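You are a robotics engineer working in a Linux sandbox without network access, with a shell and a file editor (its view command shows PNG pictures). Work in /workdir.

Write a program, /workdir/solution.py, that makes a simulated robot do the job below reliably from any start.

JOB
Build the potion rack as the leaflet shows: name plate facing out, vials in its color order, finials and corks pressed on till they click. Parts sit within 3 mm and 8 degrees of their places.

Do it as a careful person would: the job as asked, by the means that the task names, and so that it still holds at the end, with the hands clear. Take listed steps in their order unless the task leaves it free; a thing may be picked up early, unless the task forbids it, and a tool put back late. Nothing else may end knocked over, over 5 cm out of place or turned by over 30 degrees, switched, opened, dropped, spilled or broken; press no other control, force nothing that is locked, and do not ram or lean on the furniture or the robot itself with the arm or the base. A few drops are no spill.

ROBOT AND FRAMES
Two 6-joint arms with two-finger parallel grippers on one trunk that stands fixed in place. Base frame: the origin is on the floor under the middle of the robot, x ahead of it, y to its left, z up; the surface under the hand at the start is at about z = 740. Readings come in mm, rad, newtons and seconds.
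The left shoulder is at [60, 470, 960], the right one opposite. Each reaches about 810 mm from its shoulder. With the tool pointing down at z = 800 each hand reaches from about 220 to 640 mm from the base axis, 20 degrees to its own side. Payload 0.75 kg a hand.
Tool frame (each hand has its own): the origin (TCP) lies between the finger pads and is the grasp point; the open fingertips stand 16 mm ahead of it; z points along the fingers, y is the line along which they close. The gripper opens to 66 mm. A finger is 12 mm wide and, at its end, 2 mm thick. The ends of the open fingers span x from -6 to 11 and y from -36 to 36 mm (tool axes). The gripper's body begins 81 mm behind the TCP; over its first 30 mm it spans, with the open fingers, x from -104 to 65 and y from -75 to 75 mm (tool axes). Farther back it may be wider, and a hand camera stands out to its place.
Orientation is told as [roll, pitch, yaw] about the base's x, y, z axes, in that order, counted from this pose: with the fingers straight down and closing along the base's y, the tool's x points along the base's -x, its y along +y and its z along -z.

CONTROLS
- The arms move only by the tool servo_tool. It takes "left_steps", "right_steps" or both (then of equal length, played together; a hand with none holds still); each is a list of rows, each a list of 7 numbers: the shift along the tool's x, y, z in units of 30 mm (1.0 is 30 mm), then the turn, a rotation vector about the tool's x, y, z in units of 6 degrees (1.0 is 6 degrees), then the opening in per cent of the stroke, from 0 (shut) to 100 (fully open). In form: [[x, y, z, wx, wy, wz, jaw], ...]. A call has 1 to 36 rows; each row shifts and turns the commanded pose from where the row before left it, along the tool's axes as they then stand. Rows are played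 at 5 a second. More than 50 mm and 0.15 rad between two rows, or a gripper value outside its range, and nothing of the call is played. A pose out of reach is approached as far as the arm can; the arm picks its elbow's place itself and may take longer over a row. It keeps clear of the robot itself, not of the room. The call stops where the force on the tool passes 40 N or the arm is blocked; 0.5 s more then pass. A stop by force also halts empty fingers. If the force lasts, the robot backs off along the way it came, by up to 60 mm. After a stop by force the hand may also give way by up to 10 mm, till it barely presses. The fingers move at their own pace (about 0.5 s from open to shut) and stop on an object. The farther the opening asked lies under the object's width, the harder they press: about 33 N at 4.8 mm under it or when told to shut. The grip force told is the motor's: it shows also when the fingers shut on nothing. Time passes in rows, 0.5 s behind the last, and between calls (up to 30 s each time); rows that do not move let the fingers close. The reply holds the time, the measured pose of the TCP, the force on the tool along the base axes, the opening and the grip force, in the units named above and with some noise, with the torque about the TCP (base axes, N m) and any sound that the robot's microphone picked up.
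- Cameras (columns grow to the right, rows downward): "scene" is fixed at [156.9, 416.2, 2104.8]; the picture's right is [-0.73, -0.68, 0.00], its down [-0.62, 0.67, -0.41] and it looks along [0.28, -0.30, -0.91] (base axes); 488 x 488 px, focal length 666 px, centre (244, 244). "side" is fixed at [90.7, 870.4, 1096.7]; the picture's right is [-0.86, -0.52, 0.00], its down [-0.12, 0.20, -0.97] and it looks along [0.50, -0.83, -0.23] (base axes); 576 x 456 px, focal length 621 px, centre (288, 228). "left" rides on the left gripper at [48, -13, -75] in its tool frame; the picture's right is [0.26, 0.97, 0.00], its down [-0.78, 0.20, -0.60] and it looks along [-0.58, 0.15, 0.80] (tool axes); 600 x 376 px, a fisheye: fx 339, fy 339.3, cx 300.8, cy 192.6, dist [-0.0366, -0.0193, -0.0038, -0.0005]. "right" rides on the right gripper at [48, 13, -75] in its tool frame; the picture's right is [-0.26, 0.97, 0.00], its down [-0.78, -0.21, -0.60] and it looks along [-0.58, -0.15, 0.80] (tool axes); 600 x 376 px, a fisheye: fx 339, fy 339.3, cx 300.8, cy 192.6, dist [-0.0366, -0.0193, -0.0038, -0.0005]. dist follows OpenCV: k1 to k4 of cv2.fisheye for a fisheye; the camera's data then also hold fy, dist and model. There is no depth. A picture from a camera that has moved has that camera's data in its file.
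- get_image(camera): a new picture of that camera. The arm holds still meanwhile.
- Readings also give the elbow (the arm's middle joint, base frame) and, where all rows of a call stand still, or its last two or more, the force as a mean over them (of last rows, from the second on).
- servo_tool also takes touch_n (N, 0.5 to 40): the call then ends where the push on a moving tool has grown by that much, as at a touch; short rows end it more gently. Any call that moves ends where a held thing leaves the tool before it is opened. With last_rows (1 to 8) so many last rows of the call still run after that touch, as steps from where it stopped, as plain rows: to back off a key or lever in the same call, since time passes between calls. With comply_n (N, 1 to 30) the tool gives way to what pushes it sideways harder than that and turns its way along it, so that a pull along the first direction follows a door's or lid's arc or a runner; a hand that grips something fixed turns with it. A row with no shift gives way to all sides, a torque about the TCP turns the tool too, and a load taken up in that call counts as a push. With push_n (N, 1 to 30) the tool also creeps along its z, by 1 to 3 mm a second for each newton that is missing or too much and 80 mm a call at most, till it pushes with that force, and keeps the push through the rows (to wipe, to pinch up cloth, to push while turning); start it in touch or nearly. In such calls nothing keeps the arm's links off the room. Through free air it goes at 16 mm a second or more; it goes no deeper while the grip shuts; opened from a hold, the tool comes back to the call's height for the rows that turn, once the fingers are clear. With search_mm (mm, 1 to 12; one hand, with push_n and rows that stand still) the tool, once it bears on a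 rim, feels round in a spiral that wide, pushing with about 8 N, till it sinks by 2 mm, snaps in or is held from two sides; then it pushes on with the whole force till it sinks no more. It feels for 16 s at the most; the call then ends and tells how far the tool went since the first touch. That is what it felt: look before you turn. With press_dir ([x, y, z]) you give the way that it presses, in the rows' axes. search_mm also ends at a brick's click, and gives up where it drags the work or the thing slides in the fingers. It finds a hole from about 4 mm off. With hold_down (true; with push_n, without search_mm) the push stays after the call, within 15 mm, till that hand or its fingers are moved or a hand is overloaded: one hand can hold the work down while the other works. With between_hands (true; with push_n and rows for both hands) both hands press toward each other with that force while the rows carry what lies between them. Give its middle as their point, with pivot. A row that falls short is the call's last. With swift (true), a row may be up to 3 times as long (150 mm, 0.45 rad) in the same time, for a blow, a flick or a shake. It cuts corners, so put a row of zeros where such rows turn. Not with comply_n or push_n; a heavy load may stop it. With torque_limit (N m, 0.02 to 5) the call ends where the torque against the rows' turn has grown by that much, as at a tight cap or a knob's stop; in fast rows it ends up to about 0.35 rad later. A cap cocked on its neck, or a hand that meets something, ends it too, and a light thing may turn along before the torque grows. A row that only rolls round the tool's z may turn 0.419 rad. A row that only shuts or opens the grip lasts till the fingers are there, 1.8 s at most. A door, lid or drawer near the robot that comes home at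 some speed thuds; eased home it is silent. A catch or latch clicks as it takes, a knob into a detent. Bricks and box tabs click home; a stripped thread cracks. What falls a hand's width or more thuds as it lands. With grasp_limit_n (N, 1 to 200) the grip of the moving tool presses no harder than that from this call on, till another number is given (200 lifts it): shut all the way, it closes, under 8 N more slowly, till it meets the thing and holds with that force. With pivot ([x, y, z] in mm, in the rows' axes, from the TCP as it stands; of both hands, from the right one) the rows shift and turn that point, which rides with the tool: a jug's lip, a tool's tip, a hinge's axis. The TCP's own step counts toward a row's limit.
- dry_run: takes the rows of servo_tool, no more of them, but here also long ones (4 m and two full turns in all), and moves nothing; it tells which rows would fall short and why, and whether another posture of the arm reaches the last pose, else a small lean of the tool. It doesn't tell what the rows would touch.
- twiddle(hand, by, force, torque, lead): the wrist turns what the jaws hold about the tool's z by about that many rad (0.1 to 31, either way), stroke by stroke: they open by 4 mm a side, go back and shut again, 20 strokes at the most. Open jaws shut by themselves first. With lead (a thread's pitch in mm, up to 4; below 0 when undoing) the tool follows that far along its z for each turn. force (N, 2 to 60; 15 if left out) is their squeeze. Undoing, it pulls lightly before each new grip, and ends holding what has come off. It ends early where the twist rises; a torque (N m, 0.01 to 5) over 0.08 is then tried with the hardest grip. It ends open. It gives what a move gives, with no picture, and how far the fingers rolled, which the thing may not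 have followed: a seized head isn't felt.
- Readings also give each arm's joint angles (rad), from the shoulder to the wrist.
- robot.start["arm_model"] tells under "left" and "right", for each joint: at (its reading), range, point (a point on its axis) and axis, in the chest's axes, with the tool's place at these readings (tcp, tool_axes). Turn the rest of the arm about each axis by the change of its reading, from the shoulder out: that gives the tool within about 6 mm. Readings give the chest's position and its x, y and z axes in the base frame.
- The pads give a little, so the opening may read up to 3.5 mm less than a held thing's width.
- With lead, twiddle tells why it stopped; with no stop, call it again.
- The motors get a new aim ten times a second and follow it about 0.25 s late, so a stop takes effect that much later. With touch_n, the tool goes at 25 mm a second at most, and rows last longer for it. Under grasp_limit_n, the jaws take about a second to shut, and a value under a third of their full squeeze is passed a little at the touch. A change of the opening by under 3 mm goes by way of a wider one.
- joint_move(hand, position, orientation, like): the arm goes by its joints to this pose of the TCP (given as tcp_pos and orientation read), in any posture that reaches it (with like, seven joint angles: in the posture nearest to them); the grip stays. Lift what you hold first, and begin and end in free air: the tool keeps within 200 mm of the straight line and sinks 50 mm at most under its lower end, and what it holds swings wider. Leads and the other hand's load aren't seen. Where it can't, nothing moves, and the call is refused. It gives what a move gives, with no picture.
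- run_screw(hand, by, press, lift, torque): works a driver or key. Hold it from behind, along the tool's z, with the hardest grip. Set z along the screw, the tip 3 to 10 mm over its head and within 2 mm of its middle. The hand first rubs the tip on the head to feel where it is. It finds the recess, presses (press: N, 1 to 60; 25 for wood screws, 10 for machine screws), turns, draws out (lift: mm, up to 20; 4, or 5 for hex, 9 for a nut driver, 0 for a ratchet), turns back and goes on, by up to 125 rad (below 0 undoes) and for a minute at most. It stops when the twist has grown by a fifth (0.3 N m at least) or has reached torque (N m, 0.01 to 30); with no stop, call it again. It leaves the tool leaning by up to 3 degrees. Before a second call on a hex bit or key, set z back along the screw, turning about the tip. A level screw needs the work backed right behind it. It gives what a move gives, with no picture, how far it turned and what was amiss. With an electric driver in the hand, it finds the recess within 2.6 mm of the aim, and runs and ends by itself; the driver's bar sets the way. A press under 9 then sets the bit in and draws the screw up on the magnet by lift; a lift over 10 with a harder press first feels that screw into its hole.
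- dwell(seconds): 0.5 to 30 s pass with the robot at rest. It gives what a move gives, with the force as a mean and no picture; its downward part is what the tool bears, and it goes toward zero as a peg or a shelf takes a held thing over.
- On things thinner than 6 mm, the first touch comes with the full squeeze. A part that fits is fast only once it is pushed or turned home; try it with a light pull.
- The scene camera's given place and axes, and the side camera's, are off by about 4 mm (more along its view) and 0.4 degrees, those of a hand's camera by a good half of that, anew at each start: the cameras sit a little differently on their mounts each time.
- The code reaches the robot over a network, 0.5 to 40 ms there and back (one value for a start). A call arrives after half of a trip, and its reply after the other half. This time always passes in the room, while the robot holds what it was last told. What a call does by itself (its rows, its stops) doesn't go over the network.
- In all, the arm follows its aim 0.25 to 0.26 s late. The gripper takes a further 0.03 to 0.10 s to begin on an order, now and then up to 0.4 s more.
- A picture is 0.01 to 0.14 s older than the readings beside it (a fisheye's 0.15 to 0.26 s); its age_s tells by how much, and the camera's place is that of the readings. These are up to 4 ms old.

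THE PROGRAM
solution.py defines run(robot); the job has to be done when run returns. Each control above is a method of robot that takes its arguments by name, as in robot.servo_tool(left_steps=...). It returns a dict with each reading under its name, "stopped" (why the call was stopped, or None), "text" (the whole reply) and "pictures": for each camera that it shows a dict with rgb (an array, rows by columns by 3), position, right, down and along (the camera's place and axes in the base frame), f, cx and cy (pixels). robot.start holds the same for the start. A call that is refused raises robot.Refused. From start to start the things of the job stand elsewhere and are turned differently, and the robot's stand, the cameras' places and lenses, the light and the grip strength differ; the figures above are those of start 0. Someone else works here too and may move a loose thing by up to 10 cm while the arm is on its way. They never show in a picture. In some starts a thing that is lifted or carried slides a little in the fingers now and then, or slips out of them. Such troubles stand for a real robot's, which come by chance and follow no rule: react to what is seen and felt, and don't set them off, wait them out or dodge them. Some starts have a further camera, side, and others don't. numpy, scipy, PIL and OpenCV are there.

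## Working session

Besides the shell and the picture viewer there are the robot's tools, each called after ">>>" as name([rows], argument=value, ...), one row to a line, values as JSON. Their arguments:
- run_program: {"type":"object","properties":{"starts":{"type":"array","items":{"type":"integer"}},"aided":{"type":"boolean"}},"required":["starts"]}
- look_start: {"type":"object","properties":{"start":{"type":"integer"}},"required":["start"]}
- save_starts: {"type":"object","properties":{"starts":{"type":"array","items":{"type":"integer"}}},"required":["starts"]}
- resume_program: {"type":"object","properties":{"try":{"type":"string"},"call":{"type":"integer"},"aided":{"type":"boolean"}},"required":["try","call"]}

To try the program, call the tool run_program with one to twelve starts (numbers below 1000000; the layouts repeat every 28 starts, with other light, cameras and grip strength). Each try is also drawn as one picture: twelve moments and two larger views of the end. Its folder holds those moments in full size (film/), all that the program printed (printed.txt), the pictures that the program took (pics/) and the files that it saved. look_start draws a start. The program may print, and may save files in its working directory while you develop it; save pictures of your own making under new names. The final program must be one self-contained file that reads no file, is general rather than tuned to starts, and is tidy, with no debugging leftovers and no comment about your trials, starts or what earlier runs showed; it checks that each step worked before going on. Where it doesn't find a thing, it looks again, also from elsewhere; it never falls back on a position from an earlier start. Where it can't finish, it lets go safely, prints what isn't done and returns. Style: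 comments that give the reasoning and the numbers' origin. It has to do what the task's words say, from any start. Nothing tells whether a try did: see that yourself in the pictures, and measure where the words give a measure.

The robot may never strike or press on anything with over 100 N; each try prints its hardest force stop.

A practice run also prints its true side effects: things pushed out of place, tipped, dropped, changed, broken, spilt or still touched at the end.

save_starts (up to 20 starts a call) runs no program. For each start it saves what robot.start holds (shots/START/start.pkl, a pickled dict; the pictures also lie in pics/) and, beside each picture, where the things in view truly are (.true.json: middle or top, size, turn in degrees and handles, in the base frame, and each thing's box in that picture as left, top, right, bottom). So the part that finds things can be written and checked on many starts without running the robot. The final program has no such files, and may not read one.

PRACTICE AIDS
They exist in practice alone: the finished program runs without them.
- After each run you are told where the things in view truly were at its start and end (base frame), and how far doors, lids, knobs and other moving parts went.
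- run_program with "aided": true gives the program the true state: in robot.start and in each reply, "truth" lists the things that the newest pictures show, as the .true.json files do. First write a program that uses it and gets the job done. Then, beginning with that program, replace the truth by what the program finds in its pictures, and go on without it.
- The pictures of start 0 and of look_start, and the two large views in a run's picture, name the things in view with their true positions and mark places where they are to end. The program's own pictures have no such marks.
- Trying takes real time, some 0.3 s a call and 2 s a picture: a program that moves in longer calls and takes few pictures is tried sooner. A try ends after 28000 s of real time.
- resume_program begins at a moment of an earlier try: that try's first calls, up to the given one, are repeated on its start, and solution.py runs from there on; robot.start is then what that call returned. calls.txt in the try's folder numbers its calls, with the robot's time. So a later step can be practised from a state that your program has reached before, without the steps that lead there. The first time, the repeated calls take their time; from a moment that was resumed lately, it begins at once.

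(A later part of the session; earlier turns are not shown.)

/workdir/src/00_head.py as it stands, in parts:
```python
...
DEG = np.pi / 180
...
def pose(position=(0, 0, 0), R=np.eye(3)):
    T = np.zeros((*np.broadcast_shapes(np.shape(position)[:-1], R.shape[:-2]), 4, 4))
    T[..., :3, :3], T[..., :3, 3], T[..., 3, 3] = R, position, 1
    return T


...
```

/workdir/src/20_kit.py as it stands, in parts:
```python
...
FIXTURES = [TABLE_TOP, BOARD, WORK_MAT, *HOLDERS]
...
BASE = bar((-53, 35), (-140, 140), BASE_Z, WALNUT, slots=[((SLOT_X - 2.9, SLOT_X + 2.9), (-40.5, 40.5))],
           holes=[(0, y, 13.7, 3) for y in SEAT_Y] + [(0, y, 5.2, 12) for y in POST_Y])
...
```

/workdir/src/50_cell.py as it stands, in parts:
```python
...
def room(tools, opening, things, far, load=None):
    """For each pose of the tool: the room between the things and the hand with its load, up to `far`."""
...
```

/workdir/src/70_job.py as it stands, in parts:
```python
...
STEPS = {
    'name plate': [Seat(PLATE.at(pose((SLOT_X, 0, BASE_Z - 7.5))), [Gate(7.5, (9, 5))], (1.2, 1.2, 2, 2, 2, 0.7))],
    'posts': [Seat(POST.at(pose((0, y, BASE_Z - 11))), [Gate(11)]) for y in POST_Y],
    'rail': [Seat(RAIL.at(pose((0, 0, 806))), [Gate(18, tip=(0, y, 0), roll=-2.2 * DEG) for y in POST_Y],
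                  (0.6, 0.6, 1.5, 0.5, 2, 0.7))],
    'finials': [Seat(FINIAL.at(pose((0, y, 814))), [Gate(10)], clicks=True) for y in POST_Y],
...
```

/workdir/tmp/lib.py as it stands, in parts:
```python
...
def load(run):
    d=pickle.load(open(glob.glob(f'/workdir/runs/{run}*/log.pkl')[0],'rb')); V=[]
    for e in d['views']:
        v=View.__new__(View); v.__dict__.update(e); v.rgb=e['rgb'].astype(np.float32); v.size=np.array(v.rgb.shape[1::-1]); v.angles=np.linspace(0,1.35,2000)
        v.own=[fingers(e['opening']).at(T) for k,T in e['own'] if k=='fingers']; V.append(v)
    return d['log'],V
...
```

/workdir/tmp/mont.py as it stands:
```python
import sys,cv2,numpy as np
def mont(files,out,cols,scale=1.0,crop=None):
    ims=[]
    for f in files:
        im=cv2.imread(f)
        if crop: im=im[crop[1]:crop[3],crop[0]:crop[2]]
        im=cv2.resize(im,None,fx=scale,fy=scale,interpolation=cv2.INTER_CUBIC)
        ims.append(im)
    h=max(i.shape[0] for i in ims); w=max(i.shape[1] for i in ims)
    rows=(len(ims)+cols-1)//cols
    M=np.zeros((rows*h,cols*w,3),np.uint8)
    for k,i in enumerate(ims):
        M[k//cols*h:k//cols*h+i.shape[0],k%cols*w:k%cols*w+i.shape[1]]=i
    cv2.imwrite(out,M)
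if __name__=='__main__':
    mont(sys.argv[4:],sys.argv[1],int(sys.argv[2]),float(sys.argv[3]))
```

View /workdir/runs/034_start225/film.png

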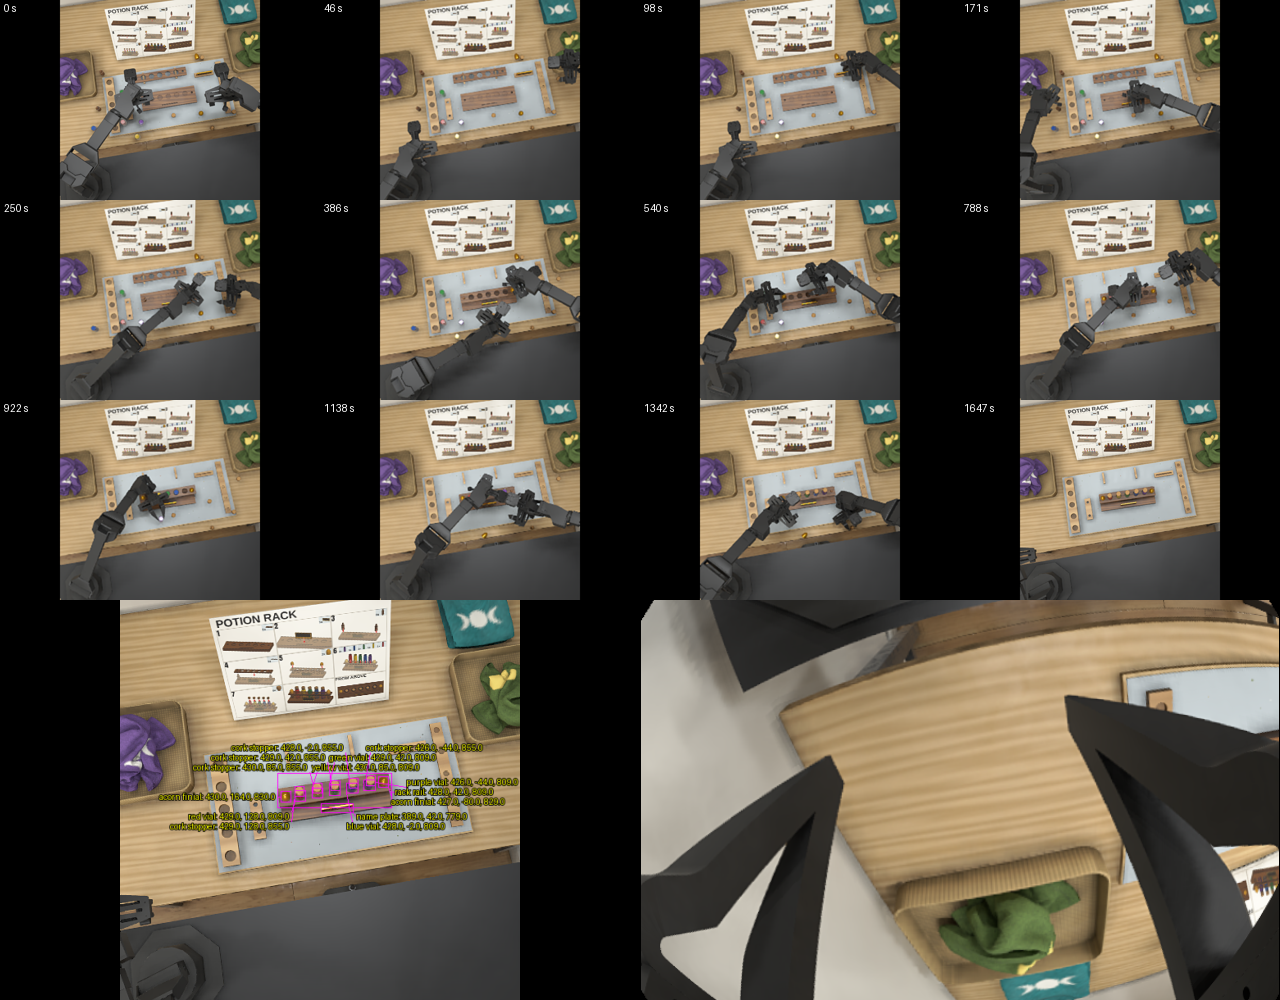

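```bash
cd /workdir; ls runs/034_start225 runs/034_start225/film; grep -n -i -E "stop|click|thud|snap|sound" runs/034_start225/calls.txt | cut -c1-220 | head -40; head -5 runs/034_start225/calls.txt | cut -c1-200
```

```text
runs/034_start225:
calls.txt
film
film.png
pics
printed.txt
solution.py

runs/034_start225/film:
00_0s.png
01_46s.png
02_98s.png
03_171s.png
04_250s.png
05_386s.png
06_540s.png
07_788s.png
08_922s.png
09_1138s.png
10_1342s.png
11_1647s.png
1 3.6 s servo_tool
2 5.6 s servo_tool
3 6.6 s dwell
4 6.6 s get_image
5 10.0 s servo_tool
```

```bash
cd /workdir; python3 tmp/mont.py tmp/a.png 3 1 runs/034_start225/film/0[6789]_*.png runs/034_start225/film/1[01]_*.png; cat runs/034_start225/printed.txt; python3 -c "
import cv2; print(cv2.imread('tmp/a.png').shape)"; awk '$2>760 && $2<1130' runs/034_start225/calls.txt | awk '{printf "%s:%s:%s ", $1,$2,substr($4,1,1)}' | cut -c1-2600
```

```text
purple vial: the purple has slipped too far in the fingers
purple vial: the purple is no longer where it was
last look: a part has come off the rack
The rack is built.
(800, 1920, 3)
418:763.1:s 419:766.6:s 420:768.2:s 421:769.2:d 422:769.2:g 423:772.8:s 424:773.8:d 425:773.8:g 426:777.5:s 427:778.5:d 428:778.5:g 429:781.1:s 430:782.0:s 431:783.0:s 432:783.9:s 433:784.8:s 434:787.1:s 435:788.4:s 436:791.6:s 437:793.5:s 438:794.6:s 439:795.5:s 440:796.4:s 441:798.6:s 442:799.6:d 443:799.6:g 444:800.9:d 445:800.9:g 446:809.1:s 447:810.1:d 448:810.1:g 449:813.2:s 450:814.1:s 451:815.0:s 452:819.5:s 453:827.2:s 454:829.1:s 455:830.1:d 456:830.1:g 457:833.8:s 458:834.8:d 459:834.8:g 460:839.2:s 461:840.2:d 462:840.2:g 463:843.0:s 464:844.0:s 465:845.0:s 466:845.9:s 467:846.8:s 468:849.1:s 469:850.5:s 470:853.4:s 471:854.3:s 472:855.3:d 473:855.3:g 474:859.3:s 475:860.3:d 476:860.3:g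 477:863.5:s 478:864.5:d 479:864.5:g 480:868.5:s 481:870.0:s 482:871.9:s 483:872.9:d 484:872.9:g 485:875.1:s 486:876.1:d 487:876.1:g 488:881.1:s 489:882.1:d 490:882.1:g 491:904.4:s 492:908.3:s 493:909.3:d 494:909.4:g 495:911.6:s 496:912.6:d 497:912.6:g 498:915.3:s 499:917.0:s 500:921.8:s 501:929.6:s 502:935.3:s 503:939.1:s 504:943.5:s 505:944.5:d 506:944.5:g 507:945.8:d 508:945.8:g 509:947.0:d 510:947.0:g 511:949.1:s 512:950.4:s 513:951.4:s 514:952.3:s 515:954.5:s 516:955.6:s 517:956.8:s 518:960.3:s 519:961.3:d 520:961.3:g 521:967.2:s 522:968.2:d 523:968.2:g 524:972.7:s 525:977.6:s 526:978.6:d 527:978.6:g 528:989.5:s 529:994.5:s 530:995.5:d 531:995.5:g 532:997.5:s 533:998.7:s 534:999.9:d 535:999.9:g 536:1003.5:s 537:1004.5:d 538:1004.5:g 539:1010.4:s 540:1015.0:s 541:1016.0:d 542:1016.0:g 543:1026.7:s 544:1033.5:s 545:1034.5:d 546:1034.5:g 547:1037.0:s 548:1037.9:s 549:1038.8:s 550:1046.7:s 551:1048.5:s 552:1049.5:d 553:1049.5:g 554:1053.3:s 555:1054.3:d 556:1054.3:g 557:1057.1:s 558:1058.1:d 559:1058.1:g 560:1061.1:s 561:1062.0:s 562:1062.9:s 563:1064.0:s 564:1065.0:s 565:1067.3:s 566:1068.6:s 567:1071.7:s 568:1073.8:s 569:1074.9:s 570:1075.8:s 571:1076.8:d 572:1076.8:g 573:1078.2:d 574:1078.2:g 575:1081.1:s 576:1082.0:s 577:1083.0:s 578:1084.5:s 579:1086.0:s 580:1087.1:s 581:1088.0:s 582:1089.0:s 583:1091.1:s 584:1092.2:d 585:1092.2:g 586:1093.5:d 587:1093.5:g 588:1106.8:s 589:1110.8:s 590:1111.8:d 591:1111.8:g 592:1114.9:s 593:1115.8:s 594:1119.2:s 595:1120.6:s 596:1121.6:d 597:1121.6:g 598:1125.7:s 599:1126.7:d 600:1126.7:g 
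```

View /workdir/tmp/a.png

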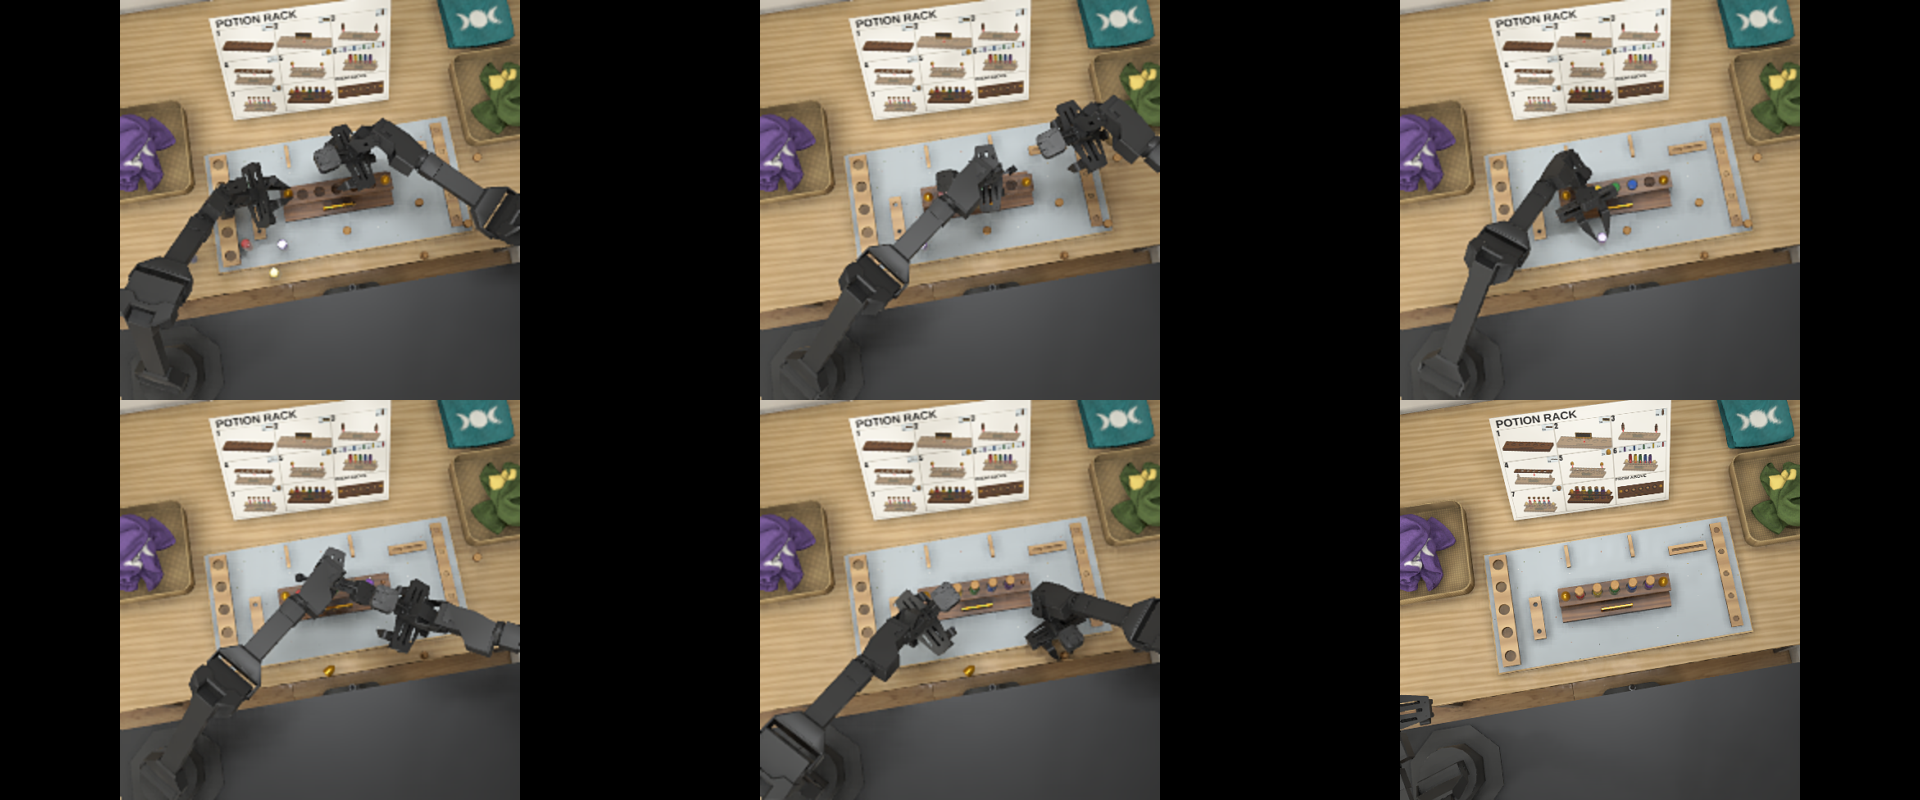

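```bash
cd /workdir; ls runs/034_start225/pics | grep png | awk -F_ '$1>=488 && $1<=560' | tr '\n' ' '; python3 - <<'E'
import cv2,glob,numpy as np,json
F=sorted(f for f in glob.glob('/workdir/runs/034_start225/pics/*.png') if 494<=int(f.split('/')[-1].split('_')[0])<=556)
T=[]
for f in F[:16]:
    im=cv2.resize(cv2.imread(f),None,fx=.8,fy=.8); cv2.putText(im,f.split('/')[-1][:-4],(3,16),0,.6,(0,255,255),2); T.append(im)
T+= [np.zeros_like(T[0])]*(-len(T)%4)
cv2.imwrite('/workdir/tmp/a.png',np.vstack([np.hstack(T[i:i+4]) for i in range(0,len(T),4)]))
E
```

```text
491_left.png 493_right.png 496_left.png 505_left.png 508_right.png 511_right.png 522_left.png 525_right.png 528_right.png 533_left.png 537_right.png 540_right.png 544_left.png 547_right.png 557_left.png 559_right.png 
```

View /workdir/tmp/a.png

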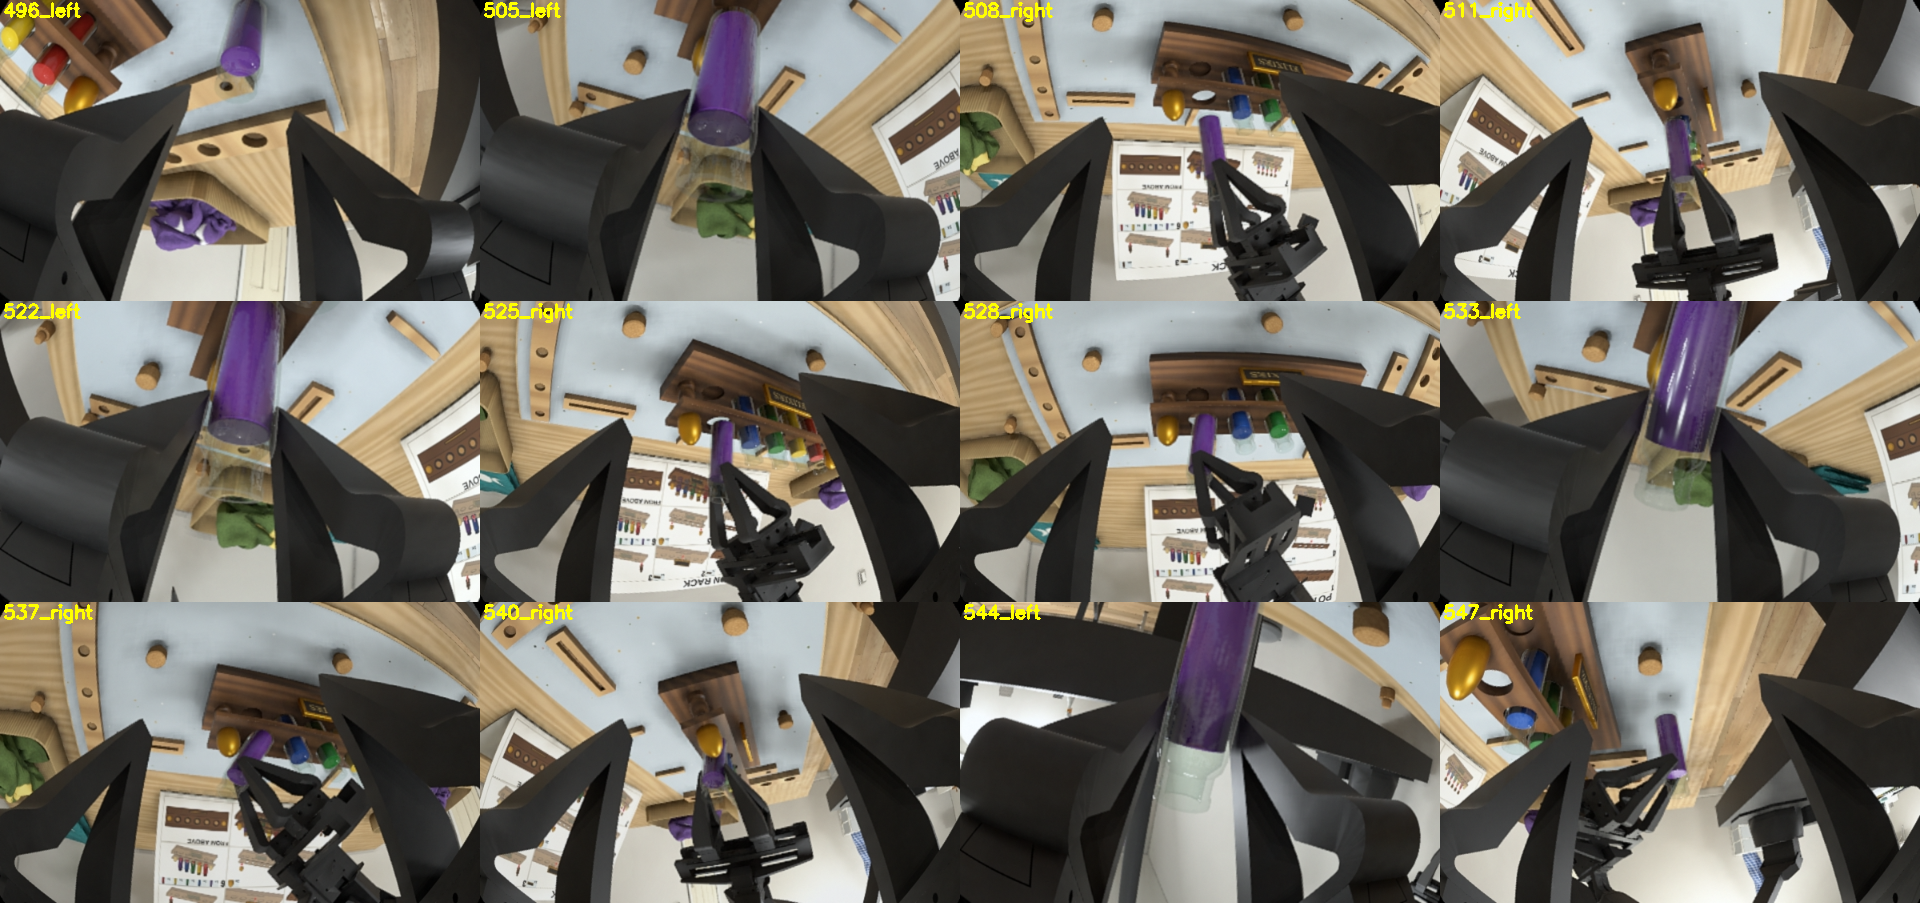

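```bash
cd /workdir; python3 - <<'E'
import cv2,glob,numpy as np,json
F=sorted(f for f in glob.glob('/workdir/runs/034_start225/pics/*.png') if 547<=int(f.split('/')[-1].split('_')[0])<=640)
T=[]
for f in F[:12]:
    im=cv2.resize(cv2.imread(f),None,fx=.8,fy=.8); cv2.putText(im,f.split('/')[-1][:-4],(3,16),0,.6,(0,255,255),2); T.append(im)
    j=json.load(open(f[:-3]+'json')); print(f[-13:],np.round(j['position']),np.round(j['along'],2))
T+= [np.zeros_like(T[0])]*(-len(T)%4)
cv2.imwrite('/workdir/tmp/a.png',np.vstack([np.hstack(T[i:i+4]) for i in range(0,len(T),4)]))
E
```

```text
547_right.png [ 332. -151.  936.] [-0.08  0.9  -0.43]
/557_left.png [258. 108. 832.] [0.52 0.85 0.13]
559_right.png [ 151. -434. 1072.] [ 0.58 -0.18 -0.8 ]
561_right.png [ 151. -434. 1072.] [ 0.58 -0.18 -0.8 ]
/571_left.png [244.  73. 999.] [ 0.3   0.49 -0.82]
/574_left.png [279. 371. 957.] [ 0.18 -0.78 -0.6 ]
579_right.png [329.   5. 954.] [-0.02  0.76 -0.65]
/583_left.png [296. 190. 954.] [-0.04 -0.29 -0.96]
/587_left.png [297. 190. 954.] [-0.04 -0.29 -0.96]
/590_left.png [447. 373. 903.] [-0.51 -0.76 -0.4 ]
594_right.png [278.   8. 950.] [ 0.17  0.74 -0.65]
/599_left.png [410. 186. 922.] [-0.85 -0.03 -0.53]
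```

View /workdir/tmp/a.png

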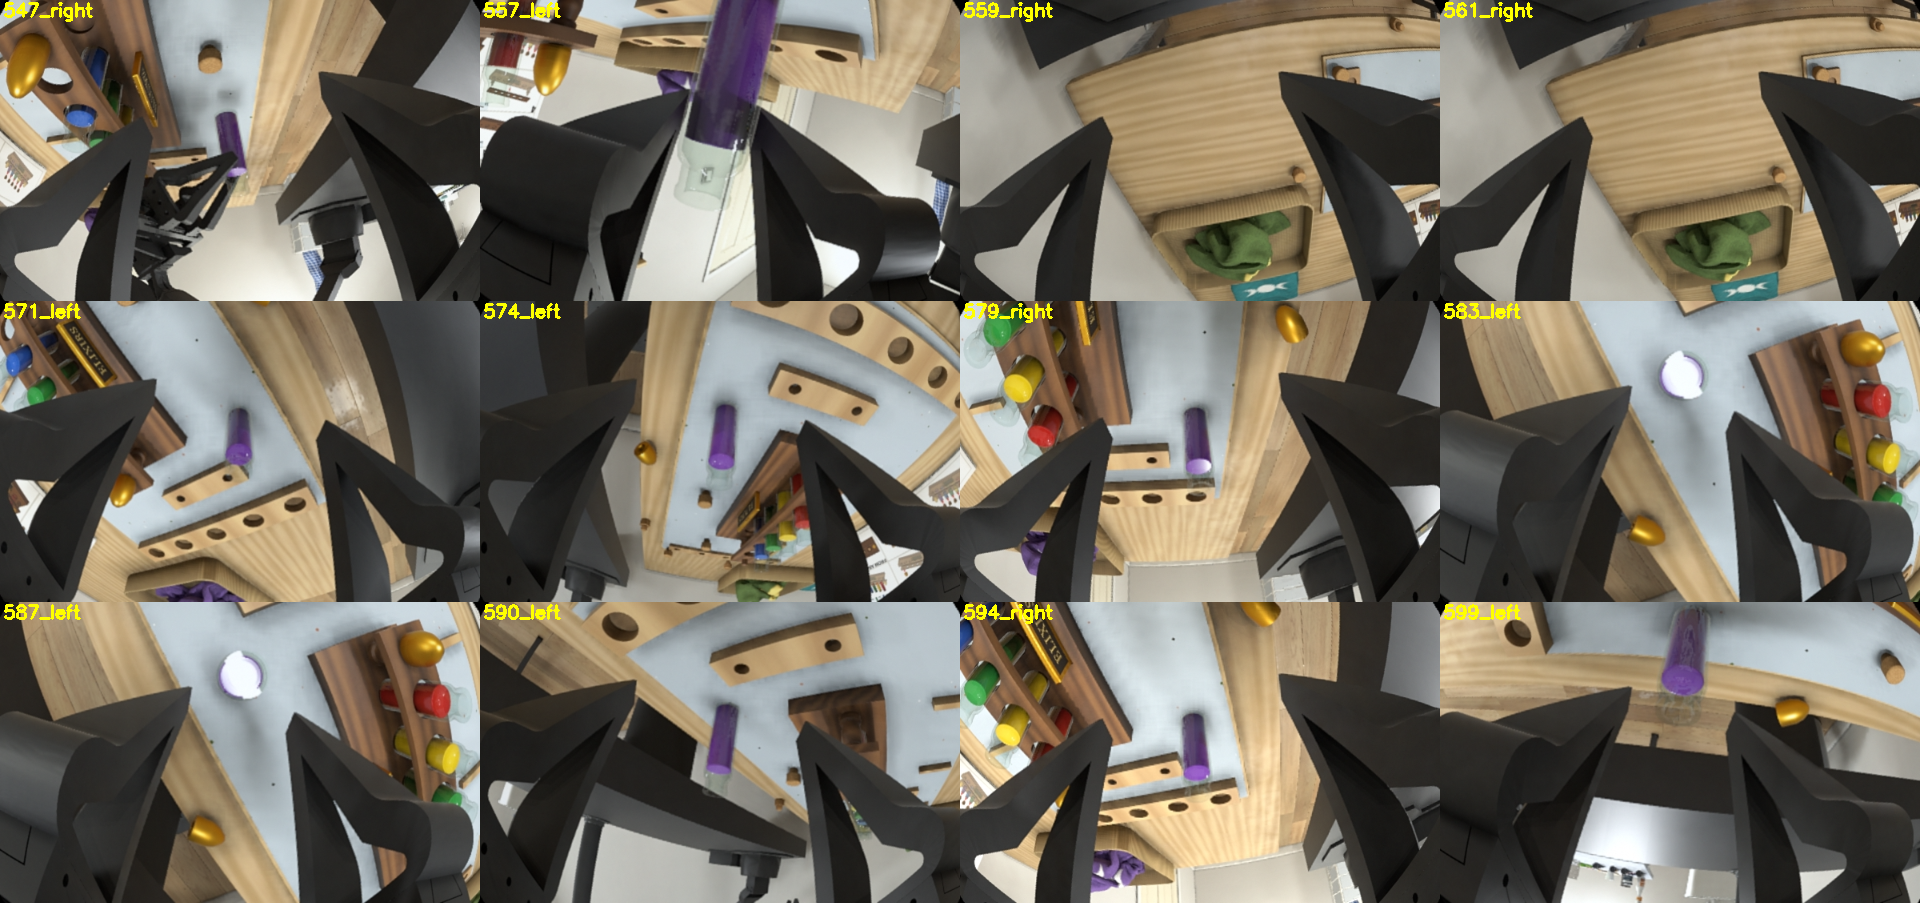

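```bash
cd /workdir; sed -n 14,45p src/50_cell.py; sed -n 104,176p src/50_cell.py; sed -n '/^def stopovers/,/^def /p' src/60_plan.py; sed -n '/^class Site/,/^def /p' src/60_plan.py
```

```text
@functools.cache
def hand_shell(opening):
    """Points all over the hand, and the room that each needs; the fingertips' place is known best."""
    points = np.vstack([shape.shell(6 if shape.z[1] > 0 else 13) for shape in hand(opening).shapes])
    return points, np.interp(-points[:, 2], (0, 80), (0, 4))


def slack(part):
    """How far a part may slide out of the fingers and still be held: a vial, till its lip catches."""
    return 22.0 * (part.kind in VIALS)


def room(tools, opening, things, far, load=None):
    """For each pose of the tool: the room between the things and the hand with its load, up to `far`."""
    points, need = hand_shell(round(opening))
    if load:
        shell = load.shapes[0].shell(6)
        shell = apply(load.T, np.vstack([shell, shell[shell[:, 2] < slack(load)] - slack(load) * UP]))
        points, need = np.vstack([points, shell]), np.r_[need, np.zeros(len(shell))]
    rooms = np.full(len(tools), float(far))
    for some in (slice(k, k + 60) for k in range(0, len(tools), 60)):
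        rooms[some] = np.minimum((gaps(apply(tools[some], points), things, far + 4) - need).min(-1), far)
    return rooms


def sight_info(sight):
    """A picture fixes a place across its line of sight only: to 0.2 mm, or worse from over 250 mm."""
    return (np.eye(3) - np.outer(unit(sight), unit(sight))) * (min(250 / norm(sight), 1) / 0.2) ** 2


    # Moving

    def apart(self, arm, q):
        """For each posture: the room between this arm, with its load, and the other one."""
        things, (_, elbow, wrist) = arm.other.things, np.moveaxis(arm.limbs(q), -2, 0)
        forearm = np.linspace(elbow, wrist, 6, axis=1)
        shell = hand_shell(round(FULL_OPENING))[0][::5]
        if arm.load:
            shell = np.vstack([shell, apply(arm.load.T, arm.load.shapes[0].shell(20))])
        shell = apply(arm.tool(q), shell)
        return np.minimum(gaps(shell, things, 2 * ARM_ROOM).min(1), gaps(forearm, things, 3 * ARM_ROOM).min(1) - 42)

    def route(self, arm, T, opening, descend=True):
        """Straight up, across by the joints, and straight down, as low as the things allow: what
        slips out of the fingers then falls least. Gives the joints and the room along the way."""
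        things, rises, ends = self.things(), np.arange(0, 260, 6.0), []

        def rooms(q):
            return room(arm.tool(q), opening, things, 40, arm.load)

        for end in (arm.tool(), T):
            poses = shifted(end, rises[:, None] * UP)
            # Where there is room, the hand rather comes inwards than stretches: out of a straight elbow it lurches.
            elbows = np.where(room(poses, opening, things, 10, arm.load) < 9, 0.3, 0.5)
            q = np.clip(arm.joints(poses, elbows), LOWEST - 0.08, HIGHEST + 0.01)
            ends.append((q, rooms(q), end[2, 3] + rises))
        tried = None
        # An empty hand crosses over the height of a vial: someone may have put one in its way.
        crosses = not arm.load and norm((T - arm.tool())[:2, 3]) > 60
        for height in np.arange(MAT_Z + 120 * crosses, 1060, 15):
            tops = [np.argmax((free >= WAY_ROOM) & (z >= height)) for _, free, z in ends]
            if tops == tried:
                continue
            tried, (up, down) = tops, [(q[:top + 1], free[:top + 1]) for (q, free, _), top in zip(ends, tops)]
            across = np.linspace(up[0][-1], down[0][-1], int(abs(up[0][-1] - down[0][-1]).max() / 0.025) + 2)
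            across = across, rooms(across)
            if across[1].min() >= WAY_ROOM - 1:
                legs = [up, across] + descend * [(down[0][::-1], down[1][::-1])]
                return [np.concatenate(column) for column in zip(*legs)]
        return None

    def passes(self, arm, path):
        """Whether the path keeps off the other arm, or at least gets no nearer than it begins."""
        apart = self.apart(arm, path[::2])
        return apart.min() >= min(ARM_ROOM, apart[0] - 3)

    def travel(self, arm, route, jaw):
        path, free = route
        # Slow where it is tight, and a little before: the arm trails its command and cuts corners.
        free = np.min([np.roll(np.r_[free, free[-1:], free[:1]], k) for k in (-1, 0, 1)], 0)[:-2]
        arm.follow(path, jaw, np.clip(4 + 0.8 * free, 7, 36))

    def move(self, arm, T, jaw=None, descend=True):
        """Go to a pose, or with descend=False only to where there is room over it."""
        route = self.route(arm, T, max(arm.opening, jaw or 0), descend)
        if not route:
            raise Setback(f'no way for the {arm.side} hand')
        # At a new place of work, the other arm needs room to get up and look.
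        hemmed = norm((T - arm.tool())[:2, 3]) > 60 and self.apart(arm, arm.joints(T)[None]) < 1.9 * ARM_ROOM
        if hemmed or not self.passes(arm, route[0]):
            self.park(arm.other)
        self.travel(arm, route, jaw)

    def rise(self, arm, more=0.0):
        """Straight up out of a tight place, and then some more."""
        self.move(arm, shifted(arm.tool(), more * UP), descend=False)

    def park(self, arm):
        route = self.route(arm, mirrored(arm, *PARK), FULL_OPENING)
        if not route or arm.load:
            raise Setback(f"the {arm.side} hand can't make way")
        self.travel(arm, route, FULL_OPENING)

def stopovers(cell, part, things, lying):
    """Sites where a round part can be stood on the mat, or laid on it in eight directions."""
    part, sites = ROUND[part.kind], []
    for spot in free_spots(things):
        poses = [pose(spot)]
        if lying:
            rest = pose(spot + part.corners[:, 0].max() * UP)
            poses = [rest @ turned(rot_z(a * DEG) @ rot_y(90 * DEG)) @ pose(-part.middle) for a in range(0, 360, 45)]
        for T in poses:
            others = [t for t in things if t not in (TABLE_TOP, BOARD, WORK_MAT)]
            if gaps(apply(T, part.shapes[0].shell(6)), others).min() > 10:
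                sites.append(Site(cell, part.at(T), things))
                # A post stands on a tenon 7 mm wide, and anything that lies may roll.
                sites[-1].costs += 0.5 if lying else 1.5 * (part.kind == 'post')
    return sites


# A part's way from the tool's pose `pick` to a site, with the tool's pose `put`. `hold` counts the sites' costs.
Leg = collections.namedtuple('Leg', 'cost arm hold part pick site put')


def first_leg(cell, start, ends, between=()):
class Site:
    """A pose of a part. For each arm and hold: the best pose of the tool there, and what it costs.
    A `loose` part that lies can also be taken askew: the closing fingers swing it into line."""

    def __init__(self, cell, part, things, seat=None, loose=False):
        self.part, self.seat, way, lies = part, seat, holds(part.kind), abs(part.axis[2]) < 0.3
        tools = np.vstack([askew(squared(part) @ way.tools, a * DEG) for a in (0, -15, 15)[:1 + 2 * (lies and loose)]])
        tilt, roll = np.arccos(np.clip(-tools[..., 2, 2], -1, 1)), np.arcsin(abs(tools[..., 2, 1]))
        q, raised = (np.array([arm.joints(shifted(tools, rise * UP)) for arm in cell.arms]) for rise in (0, 50))
        reserves = np.minimum(reserve(q), reserve(raised) + 0.06)
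        # Tilted, the hand sees less of its load. With the elbow nearly straight, fine moves go astray.
        costs = ((tilt / (30 * DEG)) ** 2 + (roll / (15 * DEG)) ** 2 + way.costs / 2
                 + (np.maximum(0.12 - reserves, 0) / 0.1) ** 2
                 + (np.maximum((0.95 if seat else 0.75) - q[..., 2], 0) / (0.15 if seat else 0.2)) ** 2)
        costs[(reserves < 0) | (tilt > 76 * DEG) | (roll > 31 * DEG)] = np.inf
        if seat:
            costs[..., ~way.seats] = np.inf
        for T in cell.shunned:
            costs += 2 * np.exp(-(norm(tools[..., :3, 3] - T[:3, 3]) / 25) ** 2
                                - (norm(tools[..., :3, :3] - T[:3, :3]) ** 2).sum(-1) / 0.3)
        possible, free = np.isfinite(costs).any(0), np.zeros(tilt.shape)
        free[possible] = room(tools[possible], way.opening, things, 6)
        # What lies can be taken up to 5 mm higher, with the very tips, where a finger would meet the ground.
        low = possible & (free > -3.5) & (free < 1.5) & lies
        tools[low] = shifted(tools[low], (1.5 - free[low])[:, None] * UP)
        costs[:, low] += (1.5 - free[low]) / 2
        free[low] = room(tools[low], way.opening, things, 6)
        clear = free >= 1
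        free[clear] = np.minimum(free[clear], room(tools[clear], way.width, things, 6))     # with the jaws shut
        clear[:len(way.tools)] = False
        costs[:, clear] += np.where(room(tools[clear], way.opening, [part], 6) < 1.5, np.inf, REGRASP)
        # At the seat there has to be room for a hold that turns out 2 to 3 mm off.
        costs += np.where(free < (3.5 if seat and part.kind in ROUND else 1), np.inf, ((6 - free) / 3) ** 2)
        self.costs = costs.min(1).ravel()
        self.tools = tools[costs.argmin(1), np.arange(len(way.G))].reshape(-1, 4, 4)


def free_spots(things, count=5):
```

```bash
cd /workdir; cat > tmp/t151.py <<'E'
exec(open('/workdir/tmp/lib.py').read())
O=np.array((430,35,0))
built=[s.part for k,S in STEPS.items() for s in S if k not in('purple vial','corks')]
for n in('533_left','540_right','544_left','547_right','557_left','559_right','571_left'):
    j=json.load(open(f'/workdir/runs/034_start225/pics/{n}.json')); s=1 if 'left' in n else -1
    C=pose(np.array(j['position'])-O,np.c_[j['right'],j['down'],j['along']])
    M=pose((48,-13*s,-75),np.c_[(.26*s,.97,0),(-.78,.2*s,-.6),(-.58,.15*s,.8)]); T=C@np.linalg.inv(M)
    op=25 if s>0 else 66
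    print(n,'tcp',T[:3,3].round(),'z',T[:3,2].round(2),'x',T[:3,0].round(2),'tilt %d'%(np.arccos(-T[2,2])/DEG),[(t.kind,int(t.T[1,3]),int(r)) for t in [BASE,*built,*FIXTURES] if (r:=room(T[None],op,[t],40)[0])<40])
E
python3 tmp/t151.py; sed -n '/def follow/,/def settle/p' src/40_arm.py
```

```text
533_left tcp [  -5. -100.  871.] z [ 0.11 -0.62 -0.78] x [-0.08  0.77 -0.62] tilt 39 [('post', -122, 35), ('rail', 0, 39), ('finial', -122, 19), ('green', 0, 27), ('blue', -43, 28)]
540_right tcp [ -42. -276.  905.] z [-0.01  0.48 -0.88] x [-0.01 -0.87 -0.47] tilt 28 []
544_left tcp [-110.   62.  843.] z [-0.83 -0.26 -0.5 ] x [ 0.48  0.11 -0.86] tilt 60 [('post', 122, 4), ('rail', 0, 2), ('finial', 122, -11), ('red', 86, -14), ('yellow', 43, 4), ('green', 0, 6)]
547_right tcp [-105. -107.  892.] z [-0.12  0.46 -0.88] x [ 0.22 -0.85 -0.47] tilt 28 []
557_left tcp [-125.  150.  838.] z [ 0.56  0.67 -0.48] x [-0.31 -0.36 -0.87] tilt 61 []
559_right tcp [-231. -484.  997.] z [ 0.   -0.02 -1.  ] x [-0.99  0.03 -0.  ] tilt 1 []
571_left tcp [-161.   79.  922.] z [ 0.   -0.03 -1.  ] x [-0.7  -0.71  0.02] tilt 1 []
    def follow(self, path, jaw=None, speed=36.0):
        """Go through a path of joint readings, at up to `speed` mm a row, easing in and out."""
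        path, start = np.array([self.q, *path]), self.q
        steps = np.array([difference(links(b)[2], links(a)[2]) for a, b in itertools.pairwise(path)])
        turns = np.maximum(norm(steps[:, 3:]), 0.7 * abs(np.diff(path, axis=0)).max(1))
        length = np.r_[0, np.cumsum(np.maximum(norm(steps[:, :3]), 300 * turns) / speed + 1e-9)]
        count = int(length[-1] + 2.5)
        pace = np.minimum(np.minimum(np.arange(count) + 0.7, np.arange(count)[::-1] + 0.4), 2)
        at = np.cumsum(pace) / pace.sum() * length[-1]
        targets = np.array([np.interp(at, length, column) for column in path.T]).T
        # A joint that is to move gets its lead at once, so that all start together.
        ahead, aims = self.aim - self.q, []
        coming = np.r_[targets[1:], targets[-1:]] - np.r_[[self.q], targets[:-1]]
        for q, change in zip(targets, coming):
            ahead = np.where(abs(change) > 0.05 * DEG, lead(q, np.sign(change)), ahead)
            aims.append(q + ahead)
        self.play(aims + aims[-1:], jaw)
        self.find_aim(self.q - start)

    def find_aim(self, moved):
        """The command can't be read, but in free air it lies within the friction of the reading."""
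        ahead = np.clip(self.aim - self.q, lead(self.q, -1) - STICK, lead(self.q, 1) + STICK)
        self.aim = self.q + np.where(abs(moved) > DEG, (ahead + lead(self.q, np.sign(moved))) / 2, ahead)

    def line(self, T, start=None):
        """The joints along the straight way to the pose T."""
        start = self.tool() if start is None else start
        step = difference(T, start)
        count = int(max(norm(step[:3]) / 8, norm(step[3:]) / 0.05)) + 1
        return [self.joints(motion(step * k / count, start[:3, 3]) @ start) for k in range(1, count + 1)]

    def slopes(self, point):
        """How a point of the tool shifts and turns with each joint."""
        return slopes_of(lambda q: self.tool(q) @ pose(point), self.q)

    def settle(self, T, point, within, slant=UP, tries=6):
```

```bash
cd /workdir; ls shots | head -3; python3 -c "
import json,glob
f=sorted(glob.glob('shots/*/pics/000_scene.true.json'))[0]; j=json.load(open(f)); j=j if isinstance(j,list) else j.get('things',j); print([t['name'] for t in j]); print(j[0])"
```

```text
0
1
10
['name plate', 'rack rail', 'turned post', 'turned post', 'red vial', 'yellow vial', 'green vial', 'blue vial', 'purple vial', 'acorn finial', 'acorn finial', 'cork stopper', 'cork stopper', 'cork stopper', 'cork stopper', 'cork stopper']
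{'name': 'name plate', 'centre': [620.0, -170.0, 771.0], 'size': [80.0, 5.0, 34.0], 'yaw': -90.0, 'tilt': 0, 'foot_top_z': [754.0, 788.0], 'box': [259, 172, 284, 202]}
```

```bash
cd /workdir; python3 - <<'E'
import cv2,numpy as np
T=[]
for r in('034_start225','034_start227','034_start233'):
    im=cv2.imread(f'runs/{r}/film.png'); T.append(cv2.resize(im[755:835,260:410],None,fx=4,fy=4,interpolation=cv2.INTER_CUBIC))
cv2.imwrite('tmp/a.png',np.hstack(T))
E
```

```text
(no output)
```

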